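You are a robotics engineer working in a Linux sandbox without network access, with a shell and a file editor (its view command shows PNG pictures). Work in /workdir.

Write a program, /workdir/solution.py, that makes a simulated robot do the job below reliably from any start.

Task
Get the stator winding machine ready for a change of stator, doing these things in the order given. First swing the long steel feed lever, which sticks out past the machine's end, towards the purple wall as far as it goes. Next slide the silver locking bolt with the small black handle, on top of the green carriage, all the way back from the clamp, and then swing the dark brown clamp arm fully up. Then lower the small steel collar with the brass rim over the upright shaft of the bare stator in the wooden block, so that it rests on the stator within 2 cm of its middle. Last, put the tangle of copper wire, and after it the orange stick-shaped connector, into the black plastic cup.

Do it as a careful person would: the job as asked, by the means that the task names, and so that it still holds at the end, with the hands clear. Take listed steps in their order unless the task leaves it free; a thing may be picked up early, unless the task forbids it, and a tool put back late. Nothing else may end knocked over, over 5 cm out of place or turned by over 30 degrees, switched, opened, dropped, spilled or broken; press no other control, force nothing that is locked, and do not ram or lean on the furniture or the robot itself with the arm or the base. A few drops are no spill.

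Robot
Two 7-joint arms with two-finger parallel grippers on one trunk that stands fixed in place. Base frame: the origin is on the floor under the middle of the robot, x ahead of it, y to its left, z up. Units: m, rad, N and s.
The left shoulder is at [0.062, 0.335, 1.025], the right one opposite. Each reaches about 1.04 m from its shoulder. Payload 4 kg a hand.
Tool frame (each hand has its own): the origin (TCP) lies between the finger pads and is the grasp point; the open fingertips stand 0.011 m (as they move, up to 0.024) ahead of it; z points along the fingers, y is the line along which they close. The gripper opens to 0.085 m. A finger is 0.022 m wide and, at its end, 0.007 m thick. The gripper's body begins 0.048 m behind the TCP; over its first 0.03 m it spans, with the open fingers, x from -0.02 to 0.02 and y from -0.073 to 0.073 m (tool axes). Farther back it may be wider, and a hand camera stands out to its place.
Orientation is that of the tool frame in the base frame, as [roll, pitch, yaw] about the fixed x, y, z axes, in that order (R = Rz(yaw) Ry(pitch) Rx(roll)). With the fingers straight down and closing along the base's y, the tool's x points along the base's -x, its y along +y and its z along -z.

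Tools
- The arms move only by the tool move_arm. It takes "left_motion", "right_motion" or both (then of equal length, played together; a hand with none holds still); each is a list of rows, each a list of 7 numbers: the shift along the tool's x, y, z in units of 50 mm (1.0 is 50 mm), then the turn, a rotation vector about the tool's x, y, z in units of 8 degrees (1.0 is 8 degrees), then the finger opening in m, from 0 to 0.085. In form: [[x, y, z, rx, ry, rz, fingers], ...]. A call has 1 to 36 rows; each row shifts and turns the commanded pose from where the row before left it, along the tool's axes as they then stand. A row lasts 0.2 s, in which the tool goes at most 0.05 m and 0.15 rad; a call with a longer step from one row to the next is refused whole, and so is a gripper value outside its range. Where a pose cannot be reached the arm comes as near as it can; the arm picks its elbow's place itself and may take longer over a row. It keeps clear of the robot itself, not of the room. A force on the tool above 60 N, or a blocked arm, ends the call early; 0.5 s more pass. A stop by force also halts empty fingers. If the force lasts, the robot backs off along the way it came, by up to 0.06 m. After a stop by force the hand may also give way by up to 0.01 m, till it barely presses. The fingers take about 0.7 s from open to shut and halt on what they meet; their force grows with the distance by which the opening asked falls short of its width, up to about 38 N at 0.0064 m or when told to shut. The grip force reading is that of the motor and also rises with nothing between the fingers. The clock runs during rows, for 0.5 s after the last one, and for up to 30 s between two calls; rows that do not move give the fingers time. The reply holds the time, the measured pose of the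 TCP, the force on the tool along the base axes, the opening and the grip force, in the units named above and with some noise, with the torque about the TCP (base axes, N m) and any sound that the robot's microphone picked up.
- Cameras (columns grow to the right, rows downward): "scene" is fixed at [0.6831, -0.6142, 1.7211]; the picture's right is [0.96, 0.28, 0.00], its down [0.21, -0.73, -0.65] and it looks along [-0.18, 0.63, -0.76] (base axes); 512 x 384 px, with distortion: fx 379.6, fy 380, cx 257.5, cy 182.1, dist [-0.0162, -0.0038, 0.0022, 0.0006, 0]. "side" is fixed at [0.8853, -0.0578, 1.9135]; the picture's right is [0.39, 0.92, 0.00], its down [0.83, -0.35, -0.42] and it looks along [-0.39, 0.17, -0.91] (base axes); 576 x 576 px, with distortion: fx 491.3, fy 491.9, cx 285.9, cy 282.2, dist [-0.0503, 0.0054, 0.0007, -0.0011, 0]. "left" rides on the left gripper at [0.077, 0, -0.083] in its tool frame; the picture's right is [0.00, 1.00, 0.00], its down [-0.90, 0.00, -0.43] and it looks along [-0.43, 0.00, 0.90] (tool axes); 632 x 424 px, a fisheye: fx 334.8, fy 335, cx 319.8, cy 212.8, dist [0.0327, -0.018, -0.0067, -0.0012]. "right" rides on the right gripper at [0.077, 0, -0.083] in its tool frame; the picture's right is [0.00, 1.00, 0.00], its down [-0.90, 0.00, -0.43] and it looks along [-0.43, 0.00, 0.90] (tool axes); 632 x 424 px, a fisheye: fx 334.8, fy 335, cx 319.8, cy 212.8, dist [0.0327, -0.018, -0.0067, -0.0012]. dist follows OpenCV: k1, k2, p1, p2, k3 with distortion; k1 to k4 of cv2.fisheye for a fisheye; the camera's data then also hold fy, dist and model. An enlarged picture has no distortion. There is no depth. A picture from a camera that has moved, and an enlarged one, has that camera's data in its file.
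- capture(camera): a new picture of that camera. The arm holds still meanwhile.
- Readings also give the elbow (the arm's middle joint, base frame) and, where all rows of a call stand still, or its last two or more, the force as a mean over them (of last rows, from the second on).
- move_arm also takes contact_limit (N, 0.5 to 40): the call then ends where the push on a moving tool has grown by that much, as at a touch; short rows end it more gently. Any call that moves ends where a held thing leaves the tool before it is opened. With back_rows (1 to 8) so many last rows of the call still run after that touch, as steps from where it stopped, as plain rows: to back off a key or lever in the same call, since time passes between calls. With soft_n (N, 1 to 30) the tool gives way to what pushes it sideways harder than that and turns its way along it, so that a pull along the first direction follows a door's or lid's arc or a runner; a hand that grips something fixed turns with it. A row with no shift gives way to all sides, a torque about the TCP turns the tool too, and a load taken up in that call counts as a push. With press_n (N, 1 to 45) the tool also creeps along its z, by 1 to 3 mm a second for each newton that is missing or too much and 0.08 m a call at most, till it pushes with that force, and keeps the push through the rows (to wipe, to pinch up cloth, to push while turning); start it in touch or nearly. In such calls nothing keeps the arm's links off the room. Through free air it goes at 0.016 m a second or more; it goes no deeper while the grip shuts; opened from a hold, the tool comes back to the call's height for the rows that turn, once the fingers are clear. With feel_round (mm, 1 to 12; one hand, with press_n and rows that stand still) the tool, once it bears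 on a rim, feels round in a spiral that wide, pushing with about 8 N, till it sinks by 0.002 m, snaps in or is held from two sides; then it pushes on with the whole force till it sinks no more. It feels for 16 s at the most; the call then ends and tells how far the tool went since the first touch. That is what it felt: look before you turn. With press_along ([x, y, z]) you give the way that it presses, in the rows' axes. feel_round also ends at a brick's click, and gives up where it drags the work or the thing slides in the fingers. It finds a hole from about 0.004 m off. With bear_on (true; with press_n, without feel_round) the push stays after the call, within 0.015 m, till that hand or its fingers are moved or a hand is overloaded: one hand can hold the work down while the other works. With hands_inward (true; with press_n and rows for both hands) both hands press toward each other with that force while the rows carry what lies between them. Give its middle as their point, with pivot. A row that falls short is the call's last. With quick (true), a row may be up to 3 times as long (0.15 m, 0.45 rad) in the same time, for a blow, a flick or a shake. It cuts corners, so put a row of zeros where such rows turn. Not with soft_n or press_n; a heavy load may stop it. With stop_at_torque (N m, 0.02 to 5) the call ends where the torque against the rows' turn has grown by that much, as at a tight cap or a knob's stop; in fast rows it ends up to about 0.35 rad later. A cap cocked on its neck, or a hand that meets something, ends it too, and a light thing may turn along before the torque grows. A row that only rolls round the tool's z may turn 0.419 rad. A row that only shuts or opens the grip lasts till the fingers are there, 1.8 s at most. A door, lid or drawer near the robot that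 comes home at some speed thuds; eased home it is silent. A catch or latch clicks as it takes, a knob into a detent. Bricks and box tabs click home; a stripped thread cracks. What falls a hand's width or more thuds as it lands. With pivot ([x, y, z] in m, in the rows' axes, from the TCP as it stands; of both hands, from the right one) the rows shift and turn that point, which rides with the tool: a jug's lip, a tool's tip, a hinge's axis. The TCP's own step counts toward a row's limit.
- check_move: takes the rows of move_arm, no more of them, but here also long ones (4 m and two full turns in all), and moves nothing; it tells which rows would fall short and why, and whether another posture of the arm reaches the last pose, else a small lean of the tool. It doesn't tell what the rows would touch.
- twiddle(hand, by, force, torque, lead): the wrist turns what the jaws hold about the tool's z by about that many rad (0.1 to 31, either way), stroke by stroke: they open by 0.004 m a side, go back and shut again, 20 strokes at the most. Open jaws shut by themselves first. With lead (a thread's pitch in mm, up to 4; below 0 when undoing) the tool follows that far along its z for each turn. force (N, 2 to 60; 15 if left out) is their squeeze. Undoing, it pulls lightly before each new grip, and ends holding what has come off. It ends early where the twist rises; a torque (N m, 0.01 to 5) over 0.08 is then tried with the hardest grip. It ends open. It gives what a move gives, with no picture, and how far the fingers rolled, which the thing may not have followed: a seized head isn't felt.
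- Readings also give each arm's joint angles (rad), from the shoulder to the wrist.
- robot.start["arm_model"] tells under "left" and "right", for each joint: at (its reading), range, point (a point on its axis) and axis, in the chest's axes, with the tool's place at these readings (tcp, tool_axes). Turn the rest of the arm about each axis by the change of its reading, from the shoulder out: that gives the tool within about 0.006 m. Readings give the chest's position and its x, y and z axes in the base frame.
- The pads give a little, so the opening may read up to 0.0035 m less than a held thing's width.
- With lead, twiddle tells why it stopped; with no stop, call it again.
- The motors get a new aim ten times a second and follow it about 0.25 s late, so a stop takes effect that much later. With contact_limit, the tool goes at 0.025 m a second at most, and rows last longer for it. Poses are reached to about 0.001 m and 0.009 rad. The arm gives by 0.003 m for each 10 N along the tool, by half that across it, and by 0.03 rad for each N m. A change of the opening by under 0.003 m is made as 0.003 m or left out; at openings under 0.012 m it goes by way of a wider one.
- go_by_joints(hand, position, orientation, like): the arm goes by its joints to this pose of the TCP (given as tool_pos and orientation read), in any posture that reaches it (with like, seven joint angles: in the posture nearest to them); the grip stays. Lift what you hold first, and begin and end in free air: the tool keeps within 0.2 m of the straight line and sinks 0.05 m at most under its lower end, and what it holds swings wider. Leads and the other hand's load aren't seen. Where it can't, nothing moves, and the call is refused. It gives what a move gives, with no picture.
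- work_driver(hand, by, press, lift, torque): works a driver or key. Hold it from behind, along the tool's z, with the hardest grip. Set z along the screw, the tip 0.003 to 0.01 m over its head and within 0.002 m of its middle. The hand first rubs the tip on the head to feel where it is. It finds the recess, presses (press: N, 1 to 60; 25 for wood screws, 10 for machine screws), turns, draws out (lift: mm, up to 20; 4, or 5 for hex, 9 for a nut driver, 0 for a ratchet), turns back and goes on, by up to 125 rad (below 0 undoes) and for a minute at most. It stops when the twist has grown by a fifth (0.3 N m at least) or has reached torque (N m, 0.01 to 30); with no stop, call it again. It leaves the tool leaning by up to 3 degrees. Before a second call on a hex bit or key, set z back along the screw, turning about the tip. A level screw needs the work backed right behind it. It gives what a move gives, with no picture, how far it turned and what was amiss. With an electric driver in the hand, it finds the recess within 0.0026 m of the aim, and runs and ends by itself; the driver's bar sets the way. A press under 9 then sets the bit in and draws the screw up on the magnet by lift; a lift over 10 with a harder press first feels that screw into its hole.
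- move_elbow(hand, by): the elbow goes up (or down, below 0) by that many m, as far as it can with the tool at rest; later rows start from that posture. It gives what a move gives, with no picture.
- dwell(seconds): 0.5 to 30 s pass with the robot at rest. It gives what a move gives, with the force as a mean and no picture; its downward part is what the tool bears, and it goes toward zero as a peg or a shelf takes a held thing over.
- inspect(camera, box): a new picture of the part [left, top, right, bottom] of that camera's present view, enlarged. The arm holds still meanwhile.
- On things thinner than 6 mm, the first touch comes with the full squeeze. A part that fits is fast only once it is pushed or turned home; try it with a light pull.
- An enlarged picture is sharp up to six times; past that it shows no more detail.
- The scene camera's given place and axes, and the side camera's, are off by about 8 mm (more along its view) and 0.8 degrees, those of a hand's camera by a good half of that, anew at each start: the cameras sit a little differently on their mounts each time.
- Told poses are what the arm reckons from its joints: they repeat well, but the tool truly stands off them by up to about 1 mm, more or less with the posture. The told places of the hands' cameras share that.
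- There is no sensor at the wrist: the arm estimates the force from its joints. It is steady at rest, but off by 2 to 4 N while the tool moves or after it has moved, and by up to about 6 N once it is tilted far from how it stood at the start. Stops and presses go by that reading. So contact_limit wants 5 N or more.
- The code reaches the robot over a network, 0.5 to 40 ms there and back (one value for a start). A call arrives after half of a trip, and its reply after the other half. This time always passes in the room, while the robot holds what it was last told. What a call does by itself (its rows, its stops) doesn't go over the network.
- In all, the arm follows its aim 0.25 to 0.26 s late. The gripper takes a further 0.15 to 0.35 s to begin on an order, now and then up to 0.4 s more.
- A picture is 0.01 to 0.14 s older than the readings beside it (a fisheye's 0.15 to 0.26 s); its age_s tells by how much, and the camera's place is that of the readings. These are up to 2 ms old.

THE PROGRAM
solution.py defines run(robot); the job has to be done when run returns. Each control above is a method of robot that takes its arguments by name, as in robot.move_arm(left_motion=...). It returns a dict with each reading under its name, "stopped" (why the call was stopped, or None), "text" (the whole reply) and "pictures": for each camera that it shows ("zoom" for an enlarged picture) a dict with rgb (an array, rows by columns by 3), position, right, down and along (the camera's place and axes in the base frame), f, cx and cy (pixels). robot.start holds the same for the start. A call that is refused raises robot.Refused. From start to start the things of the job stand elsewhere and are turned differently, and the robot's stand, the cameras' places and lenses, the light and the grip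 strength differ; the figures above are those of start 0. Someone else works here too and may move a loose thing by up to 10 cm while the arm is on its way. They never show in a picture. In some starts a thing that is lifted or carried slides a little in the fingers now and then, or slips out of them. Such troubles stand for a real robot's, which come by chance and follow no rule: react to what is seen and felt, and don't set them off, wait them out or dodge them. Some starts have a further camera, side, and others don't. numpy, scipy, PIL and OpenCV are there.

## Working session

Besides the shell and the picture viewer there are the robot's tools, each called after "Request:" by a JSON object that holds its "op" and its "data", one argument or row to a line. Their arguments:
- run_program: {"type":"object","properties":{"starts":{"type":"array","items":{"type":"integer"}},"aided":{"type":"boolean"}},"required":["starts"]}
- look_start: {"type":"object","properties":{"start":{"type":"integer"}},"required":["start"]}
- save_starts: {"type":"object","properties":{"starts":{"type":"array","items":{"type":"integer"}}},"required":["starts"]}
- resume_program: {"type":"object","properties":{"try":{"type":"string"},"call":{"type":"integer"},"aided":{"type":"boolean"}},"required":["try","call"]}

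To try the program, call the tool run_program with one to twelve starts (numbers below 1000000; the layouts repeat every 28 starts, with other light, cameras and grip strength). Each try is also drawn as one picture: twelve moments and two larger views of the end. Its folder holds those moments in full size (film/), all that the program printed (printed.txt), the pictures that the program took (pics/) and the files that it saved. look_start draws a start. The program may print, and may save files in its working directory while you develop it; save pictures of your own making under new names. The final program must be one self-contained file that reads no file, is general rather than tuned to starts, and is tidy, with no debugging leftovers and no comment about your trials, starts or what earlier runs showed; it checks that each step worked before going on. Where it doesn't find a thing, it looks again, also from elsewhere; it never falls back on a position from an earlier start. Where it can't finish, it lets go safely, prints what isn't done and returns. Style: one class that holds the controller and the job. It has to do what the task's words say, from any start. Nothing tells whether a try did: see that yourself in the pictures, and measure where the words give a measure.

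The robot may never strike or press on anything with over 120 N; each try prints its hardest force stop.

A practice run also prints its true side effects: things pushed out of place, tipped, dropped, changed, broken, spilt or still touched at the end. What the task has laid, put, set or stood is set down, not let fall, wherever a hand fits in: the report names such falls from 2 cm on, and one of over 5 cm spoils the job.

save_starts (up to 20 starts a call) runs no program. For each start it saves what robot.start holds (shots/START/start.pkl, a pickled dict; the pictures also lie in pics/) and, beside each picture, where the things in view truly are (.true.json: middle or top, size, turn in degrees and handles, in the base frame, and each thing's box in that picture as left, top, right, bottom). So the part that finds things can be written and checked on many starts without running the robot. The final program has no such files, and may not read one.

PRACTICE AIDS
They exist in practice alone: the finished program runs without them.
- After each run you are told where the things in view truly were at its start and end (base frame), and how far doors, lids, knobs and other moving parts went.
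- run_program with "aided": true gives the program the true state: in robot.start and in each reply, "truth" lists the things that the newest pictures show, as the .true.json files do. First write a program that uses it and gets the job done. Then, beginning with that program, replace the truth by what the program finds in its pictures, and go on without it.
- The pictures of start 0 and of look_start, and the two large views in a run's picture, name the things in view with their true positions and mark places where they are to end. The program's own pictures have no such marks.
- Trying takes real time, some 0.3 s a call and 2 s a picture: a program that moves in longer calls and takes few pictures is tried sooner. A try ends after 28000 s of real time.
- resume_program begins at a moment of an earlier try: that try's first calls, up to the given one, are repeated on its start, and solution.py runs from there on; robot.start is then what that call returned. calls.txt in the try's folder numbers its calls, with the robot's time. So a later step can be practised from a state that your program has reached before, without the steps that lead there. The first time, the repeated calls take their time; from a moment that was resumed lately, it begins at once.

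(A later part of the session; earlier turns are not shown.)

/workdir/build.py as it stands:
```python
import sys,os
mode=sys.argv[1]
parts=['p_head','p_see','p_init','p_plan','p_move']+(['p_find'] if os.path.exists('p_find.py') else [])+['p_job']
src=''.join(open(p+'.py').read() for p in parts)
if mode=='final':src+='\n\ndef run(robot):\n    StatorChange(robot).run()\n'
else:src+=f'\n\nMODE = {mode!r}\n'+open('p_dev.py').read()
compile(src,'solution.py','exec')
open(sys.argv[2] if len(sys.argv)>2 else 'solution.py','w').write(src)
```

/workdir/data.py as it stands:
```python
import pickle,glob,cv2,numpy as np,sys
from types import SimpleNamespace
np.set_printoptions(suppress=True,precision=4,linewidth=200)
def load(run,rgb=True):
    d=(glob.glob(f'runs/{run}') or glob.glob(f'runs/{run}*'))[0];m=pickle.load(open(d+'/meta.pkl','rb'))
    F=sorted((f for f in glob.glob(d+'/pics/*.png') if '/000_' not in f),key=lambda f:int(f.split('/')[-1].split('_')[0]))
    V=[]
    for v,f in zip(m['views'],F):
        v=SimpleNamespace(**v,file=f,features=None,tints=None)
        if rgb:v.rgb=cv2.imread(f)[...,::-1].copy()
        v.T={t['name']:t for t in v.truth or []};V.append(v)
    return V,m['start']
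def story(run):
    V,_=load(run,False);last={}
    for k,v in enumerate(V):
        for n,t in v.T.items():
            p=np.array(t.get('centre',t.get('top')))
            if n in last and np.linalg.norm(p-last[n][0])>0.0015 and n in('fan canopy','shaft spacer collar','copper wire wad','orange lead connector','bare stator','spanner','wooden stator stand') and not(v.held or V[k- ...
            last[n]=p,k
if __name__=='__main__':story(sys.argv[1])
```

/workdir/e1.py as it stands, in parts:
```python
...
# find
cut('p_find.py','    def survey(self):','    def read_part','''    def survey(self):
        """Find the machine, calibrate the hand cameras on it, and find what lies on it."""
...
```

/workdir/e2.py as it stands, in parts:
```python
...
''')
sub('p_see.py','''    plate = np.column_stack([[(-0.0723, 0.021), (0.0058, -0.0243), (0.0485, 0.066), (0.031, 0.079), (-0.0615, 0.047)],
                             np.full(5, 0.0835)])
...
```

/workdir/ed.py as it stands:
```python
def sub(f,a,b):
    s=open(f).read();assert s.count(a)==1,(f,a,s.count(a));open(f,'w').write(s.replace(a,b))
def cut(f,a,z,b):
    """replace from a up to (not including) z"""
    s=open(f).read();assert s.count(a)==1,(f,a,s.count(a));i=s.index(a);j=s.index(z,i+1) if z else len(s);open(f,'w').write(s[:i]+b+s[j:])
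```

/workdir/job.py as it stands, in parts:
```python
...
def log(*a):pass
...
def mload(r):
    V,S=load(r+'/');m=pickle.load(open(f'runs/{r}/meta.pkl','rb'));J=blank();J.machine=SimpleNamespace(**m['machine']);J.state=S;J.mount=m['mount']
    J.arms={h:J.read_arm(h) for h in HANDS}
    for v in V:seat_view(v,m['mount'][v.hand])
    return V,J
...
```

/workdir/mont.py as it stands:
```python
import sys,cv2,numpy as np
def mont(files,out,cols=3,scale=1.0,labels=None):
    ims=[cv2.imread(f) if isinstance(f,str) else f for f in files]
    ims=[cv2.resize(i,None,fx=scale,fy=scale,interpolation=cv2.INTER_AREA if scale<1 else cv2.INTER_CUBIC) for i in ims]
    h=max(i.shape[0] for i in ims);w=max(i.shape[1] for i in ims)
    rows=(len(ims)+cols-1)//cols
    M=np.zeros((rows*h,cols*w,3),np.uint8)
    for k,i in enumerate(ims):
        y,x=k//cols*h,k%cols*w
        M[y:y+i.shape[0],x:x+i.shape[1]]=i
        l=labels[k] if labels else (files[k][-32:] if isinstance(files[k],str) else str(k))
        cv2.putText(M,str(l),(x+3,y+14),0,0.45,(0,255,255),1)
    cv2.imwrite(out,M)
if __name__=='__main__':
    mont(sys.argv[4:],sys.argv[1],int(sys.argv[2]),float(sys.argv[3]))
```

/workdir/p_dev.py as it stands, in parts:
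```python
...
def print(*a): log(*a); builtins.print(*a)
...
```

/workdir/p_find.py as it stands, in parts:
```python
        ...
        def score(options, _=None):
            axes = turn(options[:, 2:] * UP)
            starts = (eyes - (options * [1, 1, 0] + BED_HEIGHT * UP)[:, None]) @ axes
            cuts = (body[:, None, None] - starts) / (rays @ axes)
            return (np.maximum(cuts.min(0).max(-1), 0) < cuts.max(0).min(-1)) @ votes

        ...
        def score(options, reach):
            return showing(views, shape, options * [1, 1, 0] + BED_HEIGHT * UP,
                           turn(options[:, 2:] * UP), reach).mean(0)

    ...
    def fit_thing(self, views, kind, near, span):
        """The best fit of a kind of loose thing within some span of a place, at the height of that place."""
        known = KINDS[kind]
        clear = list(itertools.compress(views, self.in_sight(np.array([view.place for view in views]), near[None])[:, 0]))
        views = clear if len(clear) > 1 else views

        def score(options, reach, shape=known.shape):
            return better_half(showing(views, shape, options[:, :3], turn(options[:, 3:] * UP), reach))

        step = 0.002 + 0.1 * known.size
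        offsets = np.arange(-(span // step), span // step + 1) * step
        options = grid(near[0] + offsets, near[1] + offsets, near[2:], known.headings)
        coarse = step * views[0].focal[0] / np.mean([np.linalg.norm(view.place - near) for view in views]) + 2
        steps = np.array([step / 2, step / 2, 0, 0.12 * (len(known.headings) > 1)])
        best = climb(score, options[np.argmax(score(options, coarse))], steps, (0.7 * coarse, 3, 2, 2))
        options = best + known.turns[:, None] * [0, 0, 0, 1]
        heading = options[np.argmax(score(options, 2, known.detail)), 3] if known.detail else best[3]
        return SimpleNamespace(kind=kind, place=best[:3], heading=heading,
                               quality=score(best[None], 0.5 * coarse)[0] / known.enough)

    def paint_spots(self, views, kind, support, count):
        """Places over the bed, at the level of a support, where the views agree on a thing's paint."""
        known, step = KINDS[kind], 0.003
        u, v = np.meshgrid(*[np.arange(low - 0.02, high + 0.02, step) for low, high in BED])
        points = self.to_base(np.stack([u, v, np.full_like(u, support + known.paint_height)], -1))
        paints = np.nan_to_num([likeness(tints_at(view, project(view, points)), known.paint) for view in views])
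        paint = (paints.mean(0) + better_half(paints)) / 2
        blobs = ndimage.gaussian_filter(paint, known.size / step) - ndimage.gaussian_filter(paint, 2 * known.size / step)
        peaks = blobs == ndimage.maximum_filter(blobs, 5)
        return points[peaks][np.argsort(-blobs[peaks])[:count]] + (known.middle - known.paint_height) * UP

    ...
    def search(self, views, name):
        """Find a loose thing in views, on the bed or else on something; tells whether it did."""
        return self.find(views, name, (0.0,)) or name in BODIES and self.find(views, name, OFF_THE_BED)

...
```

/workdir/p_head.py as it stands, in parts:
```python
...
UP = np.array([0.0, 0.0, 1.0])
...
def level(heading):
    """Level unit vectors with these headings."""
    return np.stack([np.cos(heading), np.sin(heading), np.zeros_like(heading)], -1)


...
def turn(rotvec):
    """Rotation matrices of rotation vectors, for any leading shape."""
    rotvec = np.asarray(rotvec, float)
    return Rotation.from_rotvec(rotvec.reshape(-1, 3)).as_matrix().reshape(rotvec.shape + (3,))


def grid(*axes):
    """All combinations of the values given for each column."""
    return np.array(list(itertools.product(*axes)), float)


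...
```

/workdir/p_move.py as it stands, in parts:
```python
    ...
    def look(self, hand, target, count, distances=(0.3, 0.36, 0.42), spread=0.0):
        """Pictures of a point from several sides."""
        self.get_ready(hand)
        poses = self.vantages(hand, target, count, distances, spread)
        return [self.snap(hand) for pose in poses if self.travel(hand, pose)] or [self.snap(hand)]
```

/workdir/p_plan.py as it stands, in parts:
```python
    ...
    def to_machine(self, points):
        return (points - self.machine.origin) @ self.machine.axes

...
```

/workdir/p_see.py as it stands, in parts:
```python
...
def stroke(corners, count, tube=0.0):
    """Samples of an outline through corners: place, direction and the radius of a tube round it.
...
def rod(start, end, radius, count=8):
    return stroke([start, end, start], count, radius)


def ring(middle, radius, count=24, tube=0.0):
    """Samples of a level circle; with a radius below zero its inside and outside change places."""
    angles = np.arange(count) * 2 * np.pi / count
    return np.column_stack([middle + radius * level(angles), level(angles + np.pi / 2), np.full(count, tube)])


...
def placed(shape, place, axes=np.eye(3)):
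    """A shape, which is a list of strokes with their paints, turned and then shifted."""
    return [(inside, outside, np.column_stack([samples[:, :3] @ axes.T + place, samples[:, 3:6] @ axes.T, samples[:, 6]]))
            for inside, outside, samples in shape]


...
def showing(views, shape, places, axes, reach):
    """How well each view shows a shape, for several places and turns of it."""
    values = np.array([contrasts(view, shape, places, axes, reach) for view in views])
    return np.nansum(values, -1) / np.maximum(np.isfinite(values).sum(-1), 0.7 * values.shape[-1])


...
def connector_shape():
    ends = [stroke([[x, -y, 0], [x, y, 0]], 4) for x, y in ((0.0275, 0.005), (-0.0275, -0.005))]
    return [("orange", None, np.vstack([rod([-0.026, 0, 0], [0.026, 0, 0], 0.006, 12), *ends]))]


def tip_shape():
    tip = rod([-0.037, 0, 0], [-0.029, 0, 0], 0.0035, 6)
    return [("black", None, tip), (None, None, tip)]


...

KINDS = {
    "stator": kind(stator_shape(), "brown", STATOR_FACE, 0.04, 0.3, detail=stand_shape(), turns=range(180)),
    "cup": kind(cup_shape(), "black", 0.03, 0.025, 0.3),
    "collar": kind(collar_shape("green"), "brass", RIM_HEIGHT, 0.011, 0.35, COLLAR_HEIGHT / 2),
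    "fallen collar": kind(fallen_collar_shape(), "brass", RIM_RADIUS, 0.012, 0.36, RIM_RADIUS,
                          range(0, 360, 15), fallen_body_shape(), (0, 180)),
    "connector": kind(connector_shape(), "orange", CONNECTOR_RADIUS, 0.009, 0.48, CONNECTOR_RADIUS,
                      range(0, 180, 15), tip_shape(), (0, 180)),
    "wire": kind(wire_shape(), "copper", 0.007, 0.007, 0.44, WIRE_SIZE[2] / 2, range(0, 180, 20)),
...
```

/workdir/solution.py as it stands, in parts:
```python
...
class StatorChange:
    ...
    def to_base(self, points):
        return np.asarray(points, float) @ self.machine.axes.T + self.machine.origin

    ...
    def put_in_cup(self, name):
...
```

View /workdir/v/m.png

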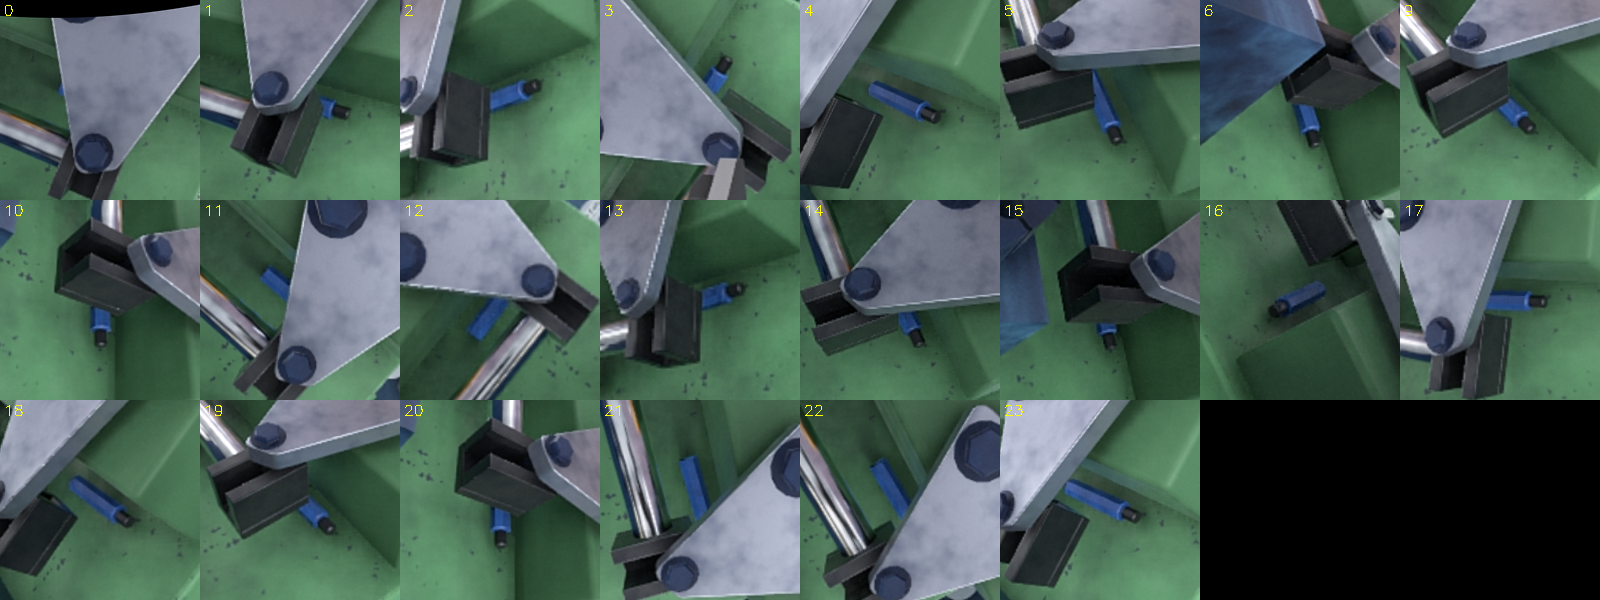

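```bash
cd /workdir; cat > t61.py <<'E'
from job import *
import sys
np.set_printoptions(suppress=True,precision=1,linewidth=200)
def ends():
    return [stroke([[x, -y, 0], [x, y, 0]], 4, t) for x, y, t in ((0.0235, 0.004,0.004), (-0.0235, -0.004,0.004))]
tip=tip_shape()
def capring(x):
    r=ring(0*UP,0.0045,8,0.002); return placed([("orange",None,r)],[x,0,0],turn([0,np.pi/2,0]))[0][2]
D={'tip':tip,'tip+ends':tip+[("orange",None,np.vstack(ends()))],'tip+ends+shape':tip+[("orange",None,np.vstack(ends()))]+connector_shape(),
   'tip+shape':tip+connector_shape(),'blk+ends2':tip[:1]+[("orange",None,np.vstack(ends()*2))],'blk+ends2+shape':tip[:1]+[("orange",None,np.vstack(ends()*2))]+connector_shape()}
cases=[]
for r in sorted(glob.glob('runs/0*')):
    r=r[5:]
    if r<'027' or not os.path.exists(f'runs/{r}/meta.pkl') or not os.path.exists(f'runs/{r}/log.txt'):continue
    L=open(f'runs/{r}/log.txt').read().split('\n');snaps=[]
    for l in L:
        m=re.search(r'snap (\d+) (\w+) \[.look.*connector',l)
        if m:snaps.append(int(m[1]))
        m=re.search(r'\* find connector True <c(\[[^\]]*\]) h(\S+) q(\S+)> TRUE (\[[^\]]*\]) yaw(\S+)',l)
        if m and snaps:
            p=np.array([float(x) for x in m[1][1:-1].split()]);T=np.array(eval(m[4]))
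            if np.linalg.norm(p-T)<0.04 and p[2]<0.858:cases.append((r,snaps[-7:] if len(snaps)>4 and len(snaps)%7==0 else snaps[-4:],p,np.radians(float(m[2])),T,np.radians(float(m[5])+90)))
print(len(cases))
for r,sn,p,h,T,th in cases:
    try:V,J=mload(r)
    except Exception as e:print(r,e);continue
    if max(sn)>=len(V):continue
    vs=[V[k] for k in sn];T=T+0.0045*level(th)
    opts=np.array([[*(p+s*level(h)),h+f] for s in np.arange(-0.024,0.0241,0.0015) for f in (0,np.pi)])
    out=[]
    for n,d in D.items():
        sc=showing(vs,d,opts[:,:3],turn(opts[:,3:]*UP),2.5).mean(0);b=opts[sc.argmax()]
        out.append('%5.1f%s'%((b[:3]-T)@level(th)*1e3,'F' if np.cos(b[3]-th)<0 else ' '))
    print(r,len(vs),J.to_machine(T)[:2]*1e3,'was %5.1f%s'%((p-T)@level(th)*1e3,'F' if np.cos(h-th)<0 else ' '),*out,flush=True)
E
OMP_NUM_THREADS=1 python3 t61.py
```

```text
112
029_start47 4 [ 5.5 35.1] was   0.9    2.4    0.9    0.9    0.9    0.9    0.9 
029_start47 7 [ 5.5 35.1] was   1.9   -5.6F   1.9    1.9    1.9    1.9    1.9 
029_start47 4 [ 5.5 35.1] was   0.2  -14.8F   0.2    0.2    0.2    0.2    0.2 
029_start47 4 [ 5.5 35.1] was   1.7   -2.8F   1.7F   1.7F   1.7F   1.7    1.7 
029_start47 4 [ 5.5 35.1] was   1.6F  -2.9F   0.1F   1.6F   1.6F   1.6    1.6 
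029_start47 4 [ 5.5 35.1] was   0.7F  -5.3F   0.7F   0.7F   0.7F   0.7    0.7F
029_start47 4 [ 5.5 35.1] was   1.1F  -7.9F   1.1F   1.1F   1.1F   1.1    1.1F
029_start47 7 [ 5.5 35.1] was   1.9   -5.6F   1.9    1.9    1.9    1.9    1.9 
029_start47 4 [ 5.5 35.1] was   1.5   -6.0F   1.5    1.5    1.5    1.5    1.5 
029_start47 4 [ 5.5 35.1] was   1.6F  -4.4F   1.6F   1.6F   1.6F   1.6    1.6F
029_start47 4 [ 5.5 35.1] was   1.2F  -4.8F   1.2F   1.2F   1.2F   1.2F   1.2F
029_start47 4 [ 5.5 35.1] was  -0.1   -0.1   -0.1   -0.1   -0.1   -0.1   -0.1 
029_start48 4 [ 1.2 91.6] was   0.7   -0.8    0.7    0.7    0.7    0.7    0.7 
029_start48 4 [ 1.2 91.6] was  -2.2    3.8   -0.7   -0.7   -0.7   -2.2   -2.2 
029_start48 4 [ 1.2 91.6] was  -0.8    0.7   -0.8   -0.8   -0.8   -0.8   -0.8F
029_start48 4 [ 1.2 91.6] was  -2.0    1.0   -2.0   -2.0   -0.5   -2.0   -2.0 
029_start48 4 [ 1.2 91.6] was  -1.8    2.7   -0.3   -0.3   -0.3   -0.3   -0.3 
029_start48 4 [ 1.2 91.6] was  -1.4   21.1   -1.4   -1.4   -1.4   -1.4   -1.4 
029_start48 7 [ 1.2 91.6] was  -0.5   17.5   -0.5   -0.5   -0.5   -0.5   -0.5 
029_start48 4 [ 1.2 91.6] was  -3.2    1.3   -3.2   -3.2   -3.2   -3.2   -3.2 
029_start48 4 [ 1.2 91.6] was  -1.5   -9.0F  -1.5   -1.5   -1.5   -1.5   -1.5 
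029_start48 4 [ 1.2 91.6] was  -1.2   18.2   -1.2   -1.2   -1.2   -1.2   -1.2 
029_start48 4 [ 1.2 91.6] was  -0.8   -0.8   -0.8   -0.8   -0.8   -0.8   -0.8 
029_start48 4 [ 1.2 91.6] was  -2.7    1.8   -1.2   -1.2    0.3   -1.2   -1.2 
029_start48 4 [ 1.2 91.6] was  -1.0   14.0   -1.0   -1.0   -1.0   -1.0   -1.0 
030_start47 4 [ 5.5 35.1] was   0.3    0.3    0.3    0.3    0.3    0.3    0.3 
030_start47 4 [ 5.5 35.1] was   1.4    2.9    1.4    1.4    1.4    1.4    1.4 
030_start47 4 [ 5.5 35.1] was   8.4   18.9    2.4    2.4    2.4    2.4    2.4 
030_start47 4 [ 5.5 35.1] was   0.9F -23.1F   0.9    0.9    0.9    0.9F   0.9 
030_start47 4 [ 5.5 35.1] was   2.4    2.4    2.4    2.4    2.4    2.4    2.4 
030_start47 4 [ 5.5 35.1] was   1.7F -19.3F -16.3F   1.7    1.7    1.7F   1.7F
030_start47 7 [ 6.2 34.4] was   1.9F  22.9    1.9F   1.9F   1.9F   1.9F   1.9F
030_start47 4 [ 4.8 37.7] was  -1.9  -16.9F  -1.9   -1.9   -1.9   -1.9   -1.9 
030_start47 4 [ 4.8 37.7] was  -1.2  -14.7F  -1.2   -1.2   -1.2   -1.2   -1.2 
030_start47 4 [ 4.8 37.7] was   0.2F   1.7    0.2    0.2    0.2    0.2    0.2 
030_start47 4 [ 4.8 37.7] was  10.9   -5.6F  -5.6F   1.9F   1.9F   1.9    1.9F
030_start47 4 [ 4.1 37. ] was   0.8   -5.2F   2.3F   2.3F   2.3F   2.3    2.3 
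030_start47 4 [ 4.1 37. ] was  -0.3   -9.3F  -0.3   -0.3   -0.3   -0.3   -0.3 
031_start48 4 [51.5 37.7] was  -2.5   -2.5   -2.5   -2.5   -2.5   -2.5   -2.5 
031_start48 7 [51.5 37.7] was   4.7   12.2   -2.8   -2.8   -2.8   -2.8   -2.8F
031_start48 4 [51.5 37.7] was   2.8   -4.7   -4.7   -4.7   -4.7   -4.7   -4.7 
031_start48 7 [51.5 37.7] was   4.6    1.6    4.6    4.6    4.6   -4.4   -4.4 
031_start48 4 [51.5 37.7] was   2.6   -3.4   -4.9   -4.9   -3.4   -4.9   -4.9 
031_start48 7 [51.5 37.7] was   3.8    2.3   -3.7   -3.7   -3.7   -3.7   -3.7 
033_start48 4 [ 1.2 91.6] was   0.1    1.6    0.1    0.1    0.1    0.1    0.1 
033_start48 4 [ 1.2 91.6] was   0.3    1.8    0.3    0.3    0.3   -1.2   -1.2 
033_start48 4 [ 1.9 92.4] was  -2.5   20.0   -1.0   -1.0   -1.0   -1.0   -1.0 
033_start48 4 [ 1.9 92.4] was  -2.5   17.0   -1.0   -1.0    0.5   -1.0   -1.0 
033_start48 7 [ 0.5 90.5] was   0.7F  20.2   24.7    0.7   -0.8F   0.7    0.7 
033_start48 4 [ 0.5 90.5] was   0.7   -6.8F  -0.8F   0.7F   0.7F   0.7    0.7 
033_start48 4 [ 6.1 94.8] was   0.6    0.6    0.6    0.6    0.6    0.6    0.6 
033_start48 4 [ 6.1 94.8] was   0.6    0.6    0.6    0.6    0.6    0.6    0.6 
035_start48 4 [ 1.2 91.6] was   0.4    1.9    0.4    0.4    0.4    0.4    0.4 
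035_start48 4 [ 1.2 91.6] was   0.8    0.8    0.8    0.8    0.8   -0.7    0.8 
035_start48 4 [ 1.2 91.6] was  -0.6   -0.6   -0.6   -0.6   -0.6   -0.6   -0.6 
035_start48 4 [ 1.2 91.6] was  -0.6   -0.6   -0.6   -0.6   -0.6   -0.6   -0.6 
035_start48 7 [ 1.2 91.6] was  -1.2    0.3    0.3   -1.2    0.3   -1.2   -1.2 
035_start48 4 [ 1.2 91.6] was  -2.7    3.3   -1.2   -1.2    0.3   -2.7   -2.7 
035_start48 4 [-13.7  90.8] was  -0.8   -6.8F  -0.8   -0.8    0.7   -0.8F   0.7 
035_start48 4 [-13.7  90.8] was  -0.8   23.2   -0.8   -0.8   -0.8    0.7    0.7 
035_start48 4 [-74.5  81.5] was  -0.8   -0.8   -0.8   -0.8   -0.8   -0.8   -0.8 
035_start48 4 [-74.5  81.5] was   0.5   -1.0    0.5    0.5    0.5    0.5    0.5 
036_start17 4 [11.4 56.9] was   1.2F -21.1F -22.6F  -0.3F  -0.3F  -0.3F  -0.3 
036_start17 4 [11.4 56.9] was   1.2F -22.6F  -7.7F  -0.3F  -0.3F  -0.3F  -0.3 
036_start17 4 [11.4 56.9] was   1.4   -6.1F   1.4F   1.4F   1.4F   1.4    1.4 
036_start17 4 [11.4 56.9] was  -0.6   -0.6   -0.6   -0.6   -0.6   -0.6   -0.6 
036_start17 4 [-16.9  58.1] was  -0.0   -6.0F  -0.0F  -0.0F  -0.0F  -0.0F  -0.0F
036_start17 4 [-16.9  58.1] was  -0.0   -0.0   -0.0   -0.0   -0.0   -0.0   -0.0 
036_start17 4 [-12.7  60.3] was   0.8   -3.7F  -0.7F   0.8F  -0.7F   0.8    0.8 
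036_start17 4 [-12.7  60.3] was   0.8    0.8    0.8    0.8    0.8    0.8    0.8 
036_start17 4 [15.5 61.6] was  -0.4F  -3.4F  -1.9F  -0.4F  -0.4F  -1.9F  -0.4 
036_start17 4 [15.5 61.6] was   0.1   -2.9F   0.1F   0.1F   0.1F   1.6    3.1 
036_start17 4 [15.5 61.6] was   0.1   -2.9F   0.1F   0.1F   0.1F   0.1    0.1 
037_start70 4 [-90.2  53.3] was  -9.2F  -9.2F  -9.2F  -9.2F  -9.2F  -9.2F  -9.2F
037_start70 7 [-90.2  53.3] was -10.1F -10.1F -10.1F -10.1F -10.1F -10.1F -10.1F
046_start17 4 [11.4 56.9] was  -0.5F -24.4F -22.9F  -0.5F  -0.5F  -0.5F  -0.5F
046_start17 4 [11.4 56.9] was  -0.5F -24.4F  -2.0F  -0.5F  -0.5F  -0.5F  -0.5F
046_start17 4 [11.4 56.9] was   1.7F -19.3F -19.3F   1.7F   1.7F   1.7F   1.7F
046_start17 4 [11.4 56.9] was   0.3  -20.7F   0.3    0.3    0.3    0.3    0.3 
046_start17 7 [11.4 56.9] was  -0.0F -24.0F -22.5F  -0.0F  -0.0F  -0.0F  -0.0F
046_start17 4 [11.4 56.9] was  -0.0F  -6.0F  -4.5F  -0.0F  -1.5F  -0.0F  -0.0F
046_start17 4 [ 2.9 58.3] was  -0.4   -4.9F  -0.4F   1.1F  -0.4F   1.1    1.1 
046_start17 4 [ 2.9 58.3] was  -0.5    4.0   -0.5   -0.5   -0.5   -0.5   -0.5 
046_start17 4 [ 2.9 58.3] was  -2.5F -21.9F -21.9F   2.0    0.5    0.5    0.5 
046_start17 4 [ 2.9 58.3] was  -0.7    0.8    0.8   -0.7   -0.7    0.8   -0.7 
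046_start17 7 [-16.9  60.9] was   0.9    0.9    0.9    0.9    0.9    0.9    0.9 
046_start17 4 [-16.9  60.9] was   0.8   -0.7    0.8    0.8    0.8    0.8    0.8 
047_start48 4 [ 1.2 91.6] was   0.7    0.7    0.7    0.7    0.7    0.7    0.7 
047_start48 4 [ 1.2 91.6] was   0.7    0.7    0.7   -0.8    0.7   -0.8   -0.8 
047_start48 4 [ 1.2 91.6] was  -4.0    3.5   -2.5   -2.5   -2.5   -2.5   -4.0 
047_start48 4 [ 1.2 91.6] was  -4.0   11.0   -4.0F  -4.0F  -4.0F  -2.5F  -2.5F
047_start48 7 [-18.6  95.5] was  16.2   40.2   -1.8   -1.8   -0.3   -1.8   -1.8 
047_start48 7 [-18.6  95.5] was  -2.3   -6.8F  -2.3F  -0.8F  -0.8F  -0.8F  -0.8F
047_start48 4 [-18.6  95.5] was  -1.6F  -6.1F  -4.6F  -0.1F  -1.6F  -0.1F  -0.1F
047_start48 4 [-18.6  95.5] was  -2.3   -0.8   -0.8   -0.8   -0.8   -0.8   -0.8 
047_start48 4 [-18.6  95.5] was  -2.4  -24.9F  -0.9   -0.9   -0.9   -0.9   -0.9F
047_start48 4 [-18.6  95.5] was  -3.1   -1.6   -1.6   -1.6   -1.6   -1.6   -1.6 
047_start48 4 [-18.6  95.5] was  -3.1   -3.1   -1.6   -1.6   -1.6   -1.6   -1.6 
047_start48 4 [-18.6  95.5] was  -4.0   -1.0   -1.0   -1.0   -1.0   -1.0   -1.0 
047_start48 4 [-18.6  95.5] was  -4.0  -25.0F   0.5    0.5    0.5   -1.0   -1.0 
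047_start48 4 [-68.9  84.6] was  -0.6   -0.6   -0.6   -0.6   -0.6   -0.6   -0.6 
047_start48 4 [-68.9  84.6] was  -7.1   -1.1   -1.1   -1.1   -1.1   -1.1   -1.1 
052_start93 4 [-20.2  41.7] was -17.7F   1.8    3.2    1.8    1.8    3.2    1.8 
052_start93 7 [-20.2  41.7] was -18.3F   2.7    2.7    2.7    2.7    2.7    2.7 
052_start93 4 [-18.1  41.2] was   6.2    1.7    1.7    1.7    1.7    3.2    1.7 
052_start93 4 [-18.1  41.2] was   5.5    1.0    1.0    1.0    1.0    1.0    1.0 
052_start93 4 [-21.7  43.6] was   1.8    1.8    1.8    1.8    1.8    1.8    1.8 
052_start93 4 [-21.7  43.6] was   5.3    2.3    2.3    2.3    2.3    2.3    2.3 
052_start93 4 [-20.3  46.7] was  -8.5F   2.0    2.0    2.0    2.0    2.0    2.0 
052_start93 4 [-20.3  46.7] was -10.0F   2.0    5.0    3.5    2.0    5.0    5.0 
052_start93 4 [-20.3  48.2] was -18.2F   1.3    2.8    2.8    1.3    2.8    2.8 
052_start93 4 [-20.3  48.2] was  -5.1F   2.4    2.4    2.4    2.4    3.9    2.4 
```

```bash
cd /workdir; cp p_see.py /tmp/p_see_old.py; cp p_find.py /tmp/p_find_old.py; cat > /tmp/e.py <<'E'
from ed import *
cut('p_see.py','def tip_shape():','KINDS = {','''def connector_ends_shape():
    ends = [stroke([[x, -y, 0], [x, y, 0]], 8, 0.004) for x, y in ((0.0235, 0.004), (-0.0235, -0.004))]
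    return [("orange", None, np.vstack(ends)), ("black", None, rod([-0.037, 0, 0], [-0.029, 0, 0], 0.0035, 6))]


def kind(shape, paint, paint_height, size, enough, middle=0.0, headings=(0,), detail=None, turns=(0,), shifts=(0,)):
    """What is known of a loose thing: its outline, its paint and how high and how large that shows, the
    least fit that convinces, the height of its middle, the headings to try, and a detail that then tells
    by which of some turns and shifts along its heading the fit is off."""
    return SimpleNamespace(shape=shape, paint=paint, paint_height=paint_height, size=size, enough=enough,
                           middle=middle, headings=np.radians(headings), detail=detail,
                           variants=grid(np.radians(turns), shifts))


''')
sub('p_see.py','tip_shape(), (0, 180)),','connector_ends_shape(), (0, 180), np.linspace(-0.024, 0.024, 33)),')
cut('p_find.py','        options = best + known.turns','    def paint_spots','''        quality = score(best[None], 0.5 * coarse)[0] / known.enough
        if known.detail:
            turns, shifts = known.variants.T
            options = best + np.column_stack([np.outer(shifts, level(best[3])), turns])
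            best = options[np.argmax(score(options, 2, known.detail) - 4 * np.abs(shifts))]
        return SimpleNamespace(kind=kind, place=best[:3], heading=best[3], quality=quality)

''')
E
PYTHONPATH=. python3 /tmp/e.py
cat > t62.py <<'E'
from job import *
import sys
np.set_printoptions(suppress=True,precision=1,linewidth=200)
cases=[]
for r in sorted(glob.glob('runs/0*')):
    r=r[5:]
    if r<'027' or not os.path.exists(f'runs/{r}/meta.pkl') or not os.path.exists(f'runs/{r}/log.txt'):continue
    L=open(f'runs/{r}/log.txt').read().split('\n');snaps=[]
    for l in L:
        m=re.search(r'snap (\d+) (\w+) \[.look.*connector',l)
        if m:snaps.append(int(m[1]))
        m=re.search(r'snap (\d+) (\w+) \[.watch:connector',l)
        if m:w=int(m[1])
        m=re.search(r'\* find connector True <c(\[[^\]]*\]) h(\S+) q(\S+)> TRUE (\[[^\]]*\]) yaw(\S+)',l)
        if m and snaps and sys.argv[1]=='find':
            p=np.array([float(x) for x in m[1][1:-1].split()]);T=np.array(eval(m[4]))
            if np.linalg.norm(p-T)<0.04 and p[2]<0.858:cases.append((r,snaps[-7:] if len(snaps)>4 and len(snaps)%7==0 else snaps[-4:],p,np.radians(float(m[2])),T,np.radians(float(m[5])+90)))
        m=re.search(r'\* confirm connector True.*TRUE (\[[^\]]*\]) yaw(\S+)',l)
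        if m and sys.argv[1]=='watch':
            T=np.array(eval(m[1]));T[2]=0.8565;th=np.radians(float(m[2])+90);cases.append((r,[w],T+0.0045*level(th),th,T,th))
print(len(cases));K=KINDS['connector'];var=K.variants;E=[]
for r,sn,p,h,T,th in cases:
    try:V,J=mload(r)
    except Exception as e:print(r,e);continue
    if max(sn)>=len(V):continue
    vs=[V[k] for k in sn];T=T+0.0045*level(th);out=[]
    for K.variants in (var[var[:,1]==0],var):
        f=J.fit_thing(vs,'connector',p,0.012 if len(sn)==1 else 0.0072);out+=[(f.place-T)@level(th)*1e3,np.cos(f.heading-th)<0]
    E.append(out)
    if max(abs(out[0]),abs(out[2]))>3.5:print(r,sn,J.to_machine(T)[:2]*1e3,np.array(out),flush=True)
E=np.array(E,float);print(len(E),np.abs(E).mean(0)*10,(np.abs(E)>4).sum(0))
E
export OMP_NUM_THREADS=1; (python3 t62.py find > /tmp/a.txt &) ; python3 t62.py watch > /tmp/b.txt; sleep 30; cat /tmp/a.txt /tmp/b.txt
```

```text
112
031_start48 [7, 8, 9, 10] [51.5 37.7] [-5.4  0.  -5.4  0. ]
031_start48 [7, 8, 9, 10, 11, 12, 13] [51.5 37.7] [-5.4  0.  -5.4  0. ]
031_start48 [14, 15, 16, 17] [51.5 37.7] [-4.3  0.  -4.3  0. ]
031_start48 [14, 15, 16, 17, 18, 19, 20] [51.5 37.7] [-4.5  0.  -4.5  0. ]
037_start70 [31, 32, 33, 34] [-90.2  53.3] [-9.2  1.  -9.2  1. ]
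037_start70 [31, 32, 33, 34, 35, 36, 37] [-90.2  53.3] [-10.3   1.  -10.3   1. ]
047_start48 [7, 8, 9, 10] [ 1.2 91.6] [-4.3  0.  -4.3  0. ]
047_start48 [8, 9, 10, 11] [ 1.2 91.6] [-4.3  0.  -2.8  1. ]
047_start48 [9, 10, 11, 14, 15, 16, 17] [-18.6  95.5] [16.1  0.  16.1  0. ]
047_start48 [57, 58, 59, 60] [-18.6  95.5] [-4.   0.  -2.5  0. ]
047_start48 [58, 59, 60, 61] [-18.6  95.5] [-6.3  1.  -0.3  1. ]
052_start93 [0, 1, 2, 3] [-20.2  41.7] [-17.7   0.    1.7   0. ]
052_start93 [0, 1, 2, 3, 4, 5, 6] [-20.2  41.7] [-14.2   1.    2.3   0. ]
052_start93 [29, 30, 31, 32] [-21.7  43.6] [8.1 0.  2.1 0. ]
052_start93 [35, 36, 37, 38] [-20.3  46.7] [-8.7  0.   1.8  0. ]
052_start93 [38, 39, 40, 41] [-20.3  46.7] [-10.6   0.    4.4   0. ]
052_start93 [44, 45, 46, 47] [-20.3  48.2] [-18.2   1.    2.8   0. ]
052_start93 [47, 48, 49, 50] [-20.3  48.2] [-4.8  1.   2.7  0. ]
112 [23.5  2.8 17.2  2.4] [18  0  9  0]
106
031_start48 [22] [51.5 37.7] [3.8 0.  3.8 0. ]
033_start48 [19] [ 0.5 90.5] [-6.   0.  -7.5  0. ]
037_start70 [38] [-90.2  53.3] [-10.1   1.  -10.1   1. ]
037_start70 [39] [-90.2  53.3] [-8.1  1.  -8.1  1. ]
052_start93 [51] [-20.3  48.2] [7.1 0.  7.1 0. ]
106 [12.9  0.2 13.7  0.2] [4 0 4 0]
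```

```bash
cd /workdir; python3 res2.py 048_start93 "job.things.pop('collar'); job.things.pop('wire'); job.forget('connector'); job.put_in_cup('connector')"; cat rs.sh res.py
```

```text
{'left': [0.0012481049642723966, -0.0020851709177977947, 0.016987438351829035, -0.0018054411786007942, -0.006387466612056055, 0.0027484768904198834], 'right': [-0.0009714934683303218, 0.00047167819259414387, 0.0010624718630365942, -0.003052288812454718, -0.004706508169994522, -0.0014518999348097704]} {'stator': ([0.578, 0.07, 0.85], 0.7853981633974483), 'cup': ([0.667, 0.193, 0.85], -0.7853981633974483), 'collar': ([0.73, 0.165, 0.865], -0.7853981633974483), 'wire': ([0.72, 0.282, 0.8554999999999999], -0.7853981633974483), 'connector': ([0.609, -0.096, 0.8564999999999999], 0.7853981633974483)}
#!/bin/bash
python3 res.py $1 "job.lost_at['connector'] = job.to_base([-0.08, 0.06, 0.0065]); job.put_in_cup('connector')"; sed -i "s/for _ in range(14):/for _ in range(${2:-7}):/" solution.py
# res.py try[,try..] 'python statements using job'  -> solution.py that resumes with the machine state of that try
import sys,os,pickle,re,base64,numpy as np
os.system('python3 build.py dev')
D={}
for r in sys.argv[1].split(','):
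    m=pickle.load(open(f'runs/{r}/meta.pkl','rb'));L=open(f'runs/{r}/log.txt').read()
    th={}
    for n in('stator','cup'):
        x=re.search(rf'\* find {n} True <\w?\[([^\]]*)\] h(-?\d+)',L);th[n]=([float(a) for a in x[1].split()],np.radians(float(x[2])))
    D[r]=dict(machine={k:np.asarray(x).tolist() for k,x in m['machine'].items()},mount={h:x.tolist() for h,x in m['mount'].items()},things={n:(p,float(h)) for n,(p,h) in th.items()},start={k:m['start'][k] for k in('arm_model','chest position')},
      poses=re.findall(r'\] t\d+ ([lr]) n\d+ (\[[^\]]*\])',L)[100:])
open('solution.py','a').write(f'''

RESUME = {D!r}
def run(robot):
    S = robot.start
    R = min(RESUME.values(), key=lambda d: sum(min(np.abs(np.array(eval(p)) - S[hand + '_tool_pos']).sum() for h, p in d['poses'] if h == hand[0]) for hand in HANDS))
    spy = Spy(robot); spy.start = dict(S, **R['start'])
    job = Dev(spy)
    job.machine = SimpleNamespace(**{{k: np.array(x) for k, x in R['machine'].items()}})
    job.mount = {{h: np.array(x) for h, x in R['mount'].items()}}
    job.things = {{n: SimpleNamespace(kind=n, place=np.array(p), heading=h) for n, (p, h) in R['things'].items()}}
    job.grip = {{h: S[h + '_opening'] for h in HANDS}}
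    t = time.process_time(); builtins.print('origin', job.machine.origin)
    try:
        {sys.argv[2]}
    except Exception:
        print(traceback.format_exc())
    for hand in HANDS: job.rest(hand)
    log('cpu', time.process_time() - t)
    job.dump()
''')
```

Request:
{"op": "resume_program", "data": {
  "try": "048_start93",
  "call": 194,
  "aided": true
}}

```text
start 93: the program ran to its end; ended at 617 s after 124 calls; force stops 0; side effects: none; picture: runs/055_start93/film.png
truly, at the start (base frame, m): feed lever middle [0.6, -0.107, 0.932], turned to 56.0 degrees (shut 0.0, open 56.0); clamp locking bolt middle [0.876, 0.23, 1.04], slid to 0.055 (shut 0.0, open 0.055); shaft clamp middle [0.914, 0.279, 1.025], turned to -0.0 degrees (shut 0.0, open 115.0); shaft spacer collar middle [0.73, 0.165, 0.865], turned -45.0 degrees; bare stator middle [0.578, 0.07, 0.981], turned -45.0 degrees; copper wire wad middle [0.72, 0.282, 0.855], turned -45.0 degrees; canopy black top [0.667, 0.193, 0.854], turned -45.0 degrees; orange lead connector middle [0.609, -0.096, 0.856], turned -45.0 degrees; wooden stator stand middle [0.578, 0.07, 0.9], turned 45.0 degrees
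truly, at the end (base frame, m): feed lever middle [0.673, -0.193, 0.932], turned to 0.1 degrees (shut 0.0, open 56.0); clamp locking bolt middle [0.788, 0.142, 1.04], slid to 0.0 (shut 0.0, open 0.055); shaft clamp middle [0.828, 0.193, 1.045], turned to 115.0 degrees (shut 0.0, open 115.0); shaft spacer collar middle [0.578, 0.07, 0.993], turned -50.0 degrees; bare stator middle [0.578, 0.07, 0.981], turned -45.0 degrees; copper wire wad middle [0.665, 0.191, 0.859], turned -15.0 degrees; canopy black top [0.667, 0.193, 0.854], turned -45.0 degrees; orange lead connector middle [0.666, 0.193, 0.871], turned -137.0 degrees
truly, parts that move: feed lever turns from 0 (shut) to 56 (open) degrees: 56 at the start, -0 to 56 on the way, 0.1 at the end; clamp locking bolt slides from 0 (shut) to 55 (open) mm: 55 at the start, 0 to 55 on the way, 0 at the end; shaft clamp turns from 0 (shut) to 115 (open) degrees: -0 at the start, -0 to 115 on the way, 115 at the end; stator slide slides from 0 (shut) to 70 (open) mm: -0 at the start, -0 to 0.2 on the way, 0.1 at the end
origin [ 0.718 -0.081  0.85 ]
```

```bash
cd /workdir; grep '^\*' runs/055_start93/log.txt | cut -c1-190; cat > rs.sh <<'E'
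#!/bin/bash
python3 res.py $1 "job.first_seen['connector'] = job.lost_at['connector'] = job.to_base([-0.08, 0.06, 0.0065]); job.put_in_cup('connector')"; sed -i "s/for _ in range(20):/for _ in range(${2:-8}):/" solution.py
E
./rs.sh 027_start17,029_start48,029_start47
```

```text
* find connector True <c[ 0.6763 -0.0655  0.8565] h42 q0.70> TRUE [0.671, -0.069, 0.856] yaw-45.0 tilt90 err[5.3 3.5 0.5] 
* find connector True <c[ 0.6781 -0.0619  0.8565] h45 q1.07> TRUE [0.671, -0.069, 0.856] yaw-45.0 tilt90 err[7.1 7.1 0.5] 
* plan_take connector <left [0.648, -0.089, 0.878, 0.94, 0.739, -0.905] o0.000 gap2.1 c30.2 slide [-0.018   0.0163  0.    ]>   
* watch connector True   
* watch connector True   
* slide  None   
* take connector False   
* find connector True <c[ 0.6714 -0.053   0.8565] h48 q0.68> TRUE [0.667, -0.059, 0.856] yaw-43.0 tilt90 err[4.4 6.  0.5] 
* find connector True <c[ 0.6724 -0.0518  0.8565] h48 q0.87> TRUE [0.667, -0.059, 0.856] yaw-43.0 tilt90 err[5.4 7.2 0.5] 
* plan_take connector <left [0.641, -0.077, 0.872, 1.191, 0.372, 0.303] o0.031 gap-0.0 c32.3 slide [-0.0826 -0.005   0.    ]>   
* watch connector True   
* take connector False   
* plan_take connector <left [0.646, -0.075, 0.867, 1.355, 0.391, 0.281] o0.029 gap0.7 c32.2 slide [-0.0708 -0.0044  0.    ]>   
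* watch connector True   
* watch connector True   
* slide  None   
* take connector False   
* find connector True <c[ 0.6113 -0.0703  0.8565] h17 q1.87> TRUE [0.605, -0.072, 0.856] yaw-73.0 tilt90 err[6.3 1.7 0.5] 
* find connector True <c[ 0.6112 -0.0701  0.8565] h17 q1.85> TRUE [0.605, -0.072, 0.856] yaw-73.0 tilt90 err[6.2 1.9 0.5] 
* plan_take connector <left [0.598, -0.075, 0.876, 0.821, 0.303, 0.353] o0.025 gap6.9 c8.9 lift [0. 0. 0.]>   
* fit_thing connector <c[ 0.6103 -0.0703  0.8565] h18 q1.72>   
* confirm connector True  TRUE [0.605, -0.072, 0.856] yaw-73.0 tilt90 err[5.3 1.7 0.5] 
* watch connector True   
* fit_thing connector <c[ 0.6096 -0.0708  0.8565] h17 q1.61>   
* confirm connector True  TRUE [0.605, -0.072, 0.856] yaw-73.0 tilt90 err[4.6 1.2 0.5] 
* watch connector True   
* grasp connector None   
* holding  True   
* take connector True   
* holding  True   
* fit_thing cup <c[0.6667 0.1936 0.85  ] h0 q1.94>   
* confirm cup True  TRUE [0.667, 0.193, 0.87] yaw-45.0 tilt0 err[ -0.3   0.6 -20. ] 
* holding  True   
* find connector True <c[0.6695 0.1907 0.8805] h133 q1.32> TRUE [0.666, 0.193, 0.871] yaw-137.0 tilt90 err[ 3.5 -2.3  9.5] 
```

Request:
{"op": "resume_program", "data": {
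  "try": "027_start17",
  "call": 166,
  "aided": true
}}

```text
start 17: the program ran to its end; ended at 652 s after 129 calls; force stops 1, the hardest at 60 N; side effects: canopy black was pushed out of place; stator stand was pushed out of place; picture: runs/056_start17/film.png
truly, at the start (base frame, m): feed lever middle [0.565, -0.213, 0.932], turned to 56.0 degrees (shut 0.0, open 56.0); clamp locking bolt middle [0.841, 0.124, 1.04], slid to 0.055 (shut 0.0, open 0.055); shaft clamp middle [0.879, 0.173, 1.025], turned to -0.0 degrees (shut 0.0, open 115.0); shaft spacer collar middle [0.684, 0.048, 0.865], turned -45.0 degrees; bare stator middle [0.532, -0.048, 0.981], turned -45.0 degrees; copper wire wad middle [0.673, 0.164, 0.855], turned -45.0 degrees; canopy black top [0.62, 0.076, 0.854], turned -45.0 degrees; orange lead connector middle [0.573, -0.202, 0.856], turned -45.0 degrees; wooden stator stand middle [0.532, -0.048, 0.9], turned 45.0 degrees; fan canopy middle [0.62, 0.076, 0.87], turned -45.0 degrees
truly, at the end (base frame, m): feed lever middle [0.638, -0.299, 0.932], turned to 0.1 degrees (shut 0.0, open 56.0); clamp locking bolt middle [0.758, 0.041, 1.04], slid to 0.0076 (shut 0.0, open 0.055); shaft clamp middle [0.793, 0.087, 1.045], turned to 114.8 degrees (shut 0.0, open 115.0); shaft spacer collar middle [0.465, -0.044, 0.993], turned -49.0 degrees; bare stator middle [0.465, -0.044, 0.981], turned -48.0 degrees; copper wire wad middle [0.648, 0.122, 0.859], turned -68.0 degrees; canopy black top [0.655, 0.125, 0.854], turned -56.0 degrees; orange lead connector middle [0.647, -0.142, 0.856], turned -45.0 degrees; sealed varnish bottle middle [0.854, -0.245, 0.985], turned -117.0 degrees; open ball bearing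 middle [0.799, -0.151, 0.948], turned -25.0 degrees
truly, parts that move: feed lever turns from 0 (shut) to 56 (open) degrees: 56 at the start, -0 to 56 on the way, 0.1 at the end; clamp locking bolt slides from 0 (shut) to 55 (open) mm: 55 at the start, -0 to 55 on the way, 7.6 at the end; shaft clamp turns from 0 (shut) to 115 (open) degrees: -0 at the start, -0 to 115 on the way, 114.8 at the end; stator slide slides from 0 (shut) to 70 (open) mm: 70 at the start, -0 to 70 on the way, 0.1 at the end; winding flyer turns from 0 (shut) to 360 (open) degrees: 0 at the start, 0 to 0 on the way, 0 at the end
origin [ 0.6427 -0.0797  0.85  ]
Traceback (most recent call last):
  File "solution.py", line 1788, in run
    job.first_seen['connector'] = job.lost_at['connector'] = job.to_base([-0.08, 0.06, 0.0065]); job.put_in_cup('connector')
                                                                                                 ~~~~~~~~~~~~~~^^^^^^^^^^^^^
  File "solution.py", line 1656, in put_in_cup
    if self.in_cup(self.whereabouts(name).place):
                   ~~~~~~~~~~~~~~~~^^^^^^
  File "solution.py", line 1339, in whereabouts
    raise RuntimeError(f"the {name} can't be found")
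RuntimeError: the connector can't be found
```

Request:
{"op": "resume_program", "data": {
  "try": "029_start48",
  "call": 205,
  "aided": true
}}

```text
start 48: the program ran to its end; ended at 611 s after 109 calls; force stops 0; side effects: none; picture: runs/057_start48/film.png
truly, at the start (base frame, m): feed lever middle [0.6, -0.107, 0.932], turned to 56.0 degrees (shut 0.0, open 56.0); clamp locking bolt middle [0.876, 0.23, 1.04], slid to 0.055 (shut 0.0, open 0.055); shaft clamp middle [0.914, 0.278, 1.025], turned to -0.0 degrees (shut 0.0, open 115.0); shaft spacer collar middle [0.673, 0.083, 0.865], turned 56.0 degrees; bare stator middle [0.542, 0.033, 0.981], turned -45.0 degrees; copper wire wad middle [0.718, 0.245, 0.855], turned -16.0 degrees; canopy black top [0.63, 0.156, 0.854], turned -45.0 degrees; orange lead connector middle [0.609, -0.097, 0.856], turned -45.0 degrees; wooden stator stand middle [0.542, 0.033, 0.9], turned 45.0 degrees; fan canopy middle [0.63, 0.156, 0.87], turned -45.0 degrees
truly, at the end (base frame, m): feed lever middle [0.673, -0.193, 0.932], turned to -0.0 degrees (shut 0.0, open 56.0); clamp locking bolt middle [0.788, 0.142, 1.04], slid to 0.0 (shut 0.0, open 0.055); shaft clamp middle [0.828, 0.193, 1.045], turned to 115.0 degrees (shut 0.0, open 115.0); shaft spacer collar middle [0.542, 0.032, 0.993], turned 113.0 degrees; bare stator middle [0.542, 0.033, 0.981], turned -45.0 degrees; copper wire wad middle [0.631, 0.156, 0.859], turned -35.0 degrees; canopy black top [0.63, 0.156, 0.854], turned -45.0 degrees; orange lead connector middle [0.633, 0.158, 0.871], turned -55.0 degrees
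truly, parts that move: feed lever turns from 0 (shut) to 56 (open) degrees: 56 at the start, -0 to 56 on the way, -0 at the end; clamp locking bolt slides from 0 (shut) to 55 (open) mm: 55 at the start, -0 to 55 on the way, 0 at the end; shaft clamp turns from 0 (shut) to 115 (open) degrees: -0 at the start, -0 to 115 on the way, 115 at the end; stator slide slides from 0 (shut) to 70 (open) mm: 70 at the start, -0 to 70 on the way, -0 at the end; winding flyer turns from 0 (shut) to 360 (open) degrees: 0 at the start, 0 to 0 on the way, 0 at the end
origin [ 0.7172 -0.0822  0.85  ]
```

```bash
cd /workdir; grep '^\* \(plan\|take\|find\)' runs/057_start48/log.txt | cut -c1-170; ./rs.sh 027_start17
```

```text
* find connector True <c[ 0.6534 -0.0157  0.8565] h43 q1.42> TRUE [0.65, -0.02, 0.856] yaw-45.0 tilt90 err[3.4 4.3 0.5] 
* find connector True <c[ 0.6531 -0.0153  0.8565] h44 q1.56> TRUE [0.65, -0.02, 0.856] yaw-45.0 tilt90 err[3.1 4.7 0.5] 
* plan_take connector <right [0.691, -0.01, 0.884, 0.392, 0.185, 1.363] o0.063 gap1.7 c47.8 push [-0.0137 -0.0133  0.    ]>   
* take connector False   
* find connector True <c[ 0.6397 -0.0335  0.8565] h44 q1.34> TRUE [0.636, -0.037, 0.856] yaw-45.0 tilt90 err[3.7 3.5 0.5] 
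* find connector True <c[ 0.6395 -0.0331  0.8565] h44 q1.46> TRUE [0.636, -0.037, 0.856] yaw-45.0 tilt90 err[3.5 3.9 0.5] 
* plan_take connector <right [0.611, -0.063, 0.872, 0.776, 1.01, 0.916] o0.026 gap2.0 c32.0 slide [-0.0253 -0.0525  0.    ]>   
* take connector False   
* find connector True <c[ 0.6146 -0.0837  0.8565] h45 q1.69> TRUE [0.611, -0.088, 0.856] yaw-45.0 tilt90 err[3.6 4.3 0.5] 
* find connector True <c[ 0.6144 -0.0841  0.8565] h45 q1.70> TRUE [0.611, -0.088, 0.856] yaw-45.0 tilt90 err[3.4 3.9 0.5] 
* plan_take connector <right [0.593, -0.105, 0.878, 0.273, 0.267, 0.775] o0.024 gap6.5 c10.6 lift [0. 0. 0.]>   
* take connector True   
* find connector True <c[0.6363 0.1631 0.8805] h214 q1.11> TRUE [0.633, 0.158, 0.871] yaw-55.0 tilt90 err[3.3 5.1 9.5] 
```

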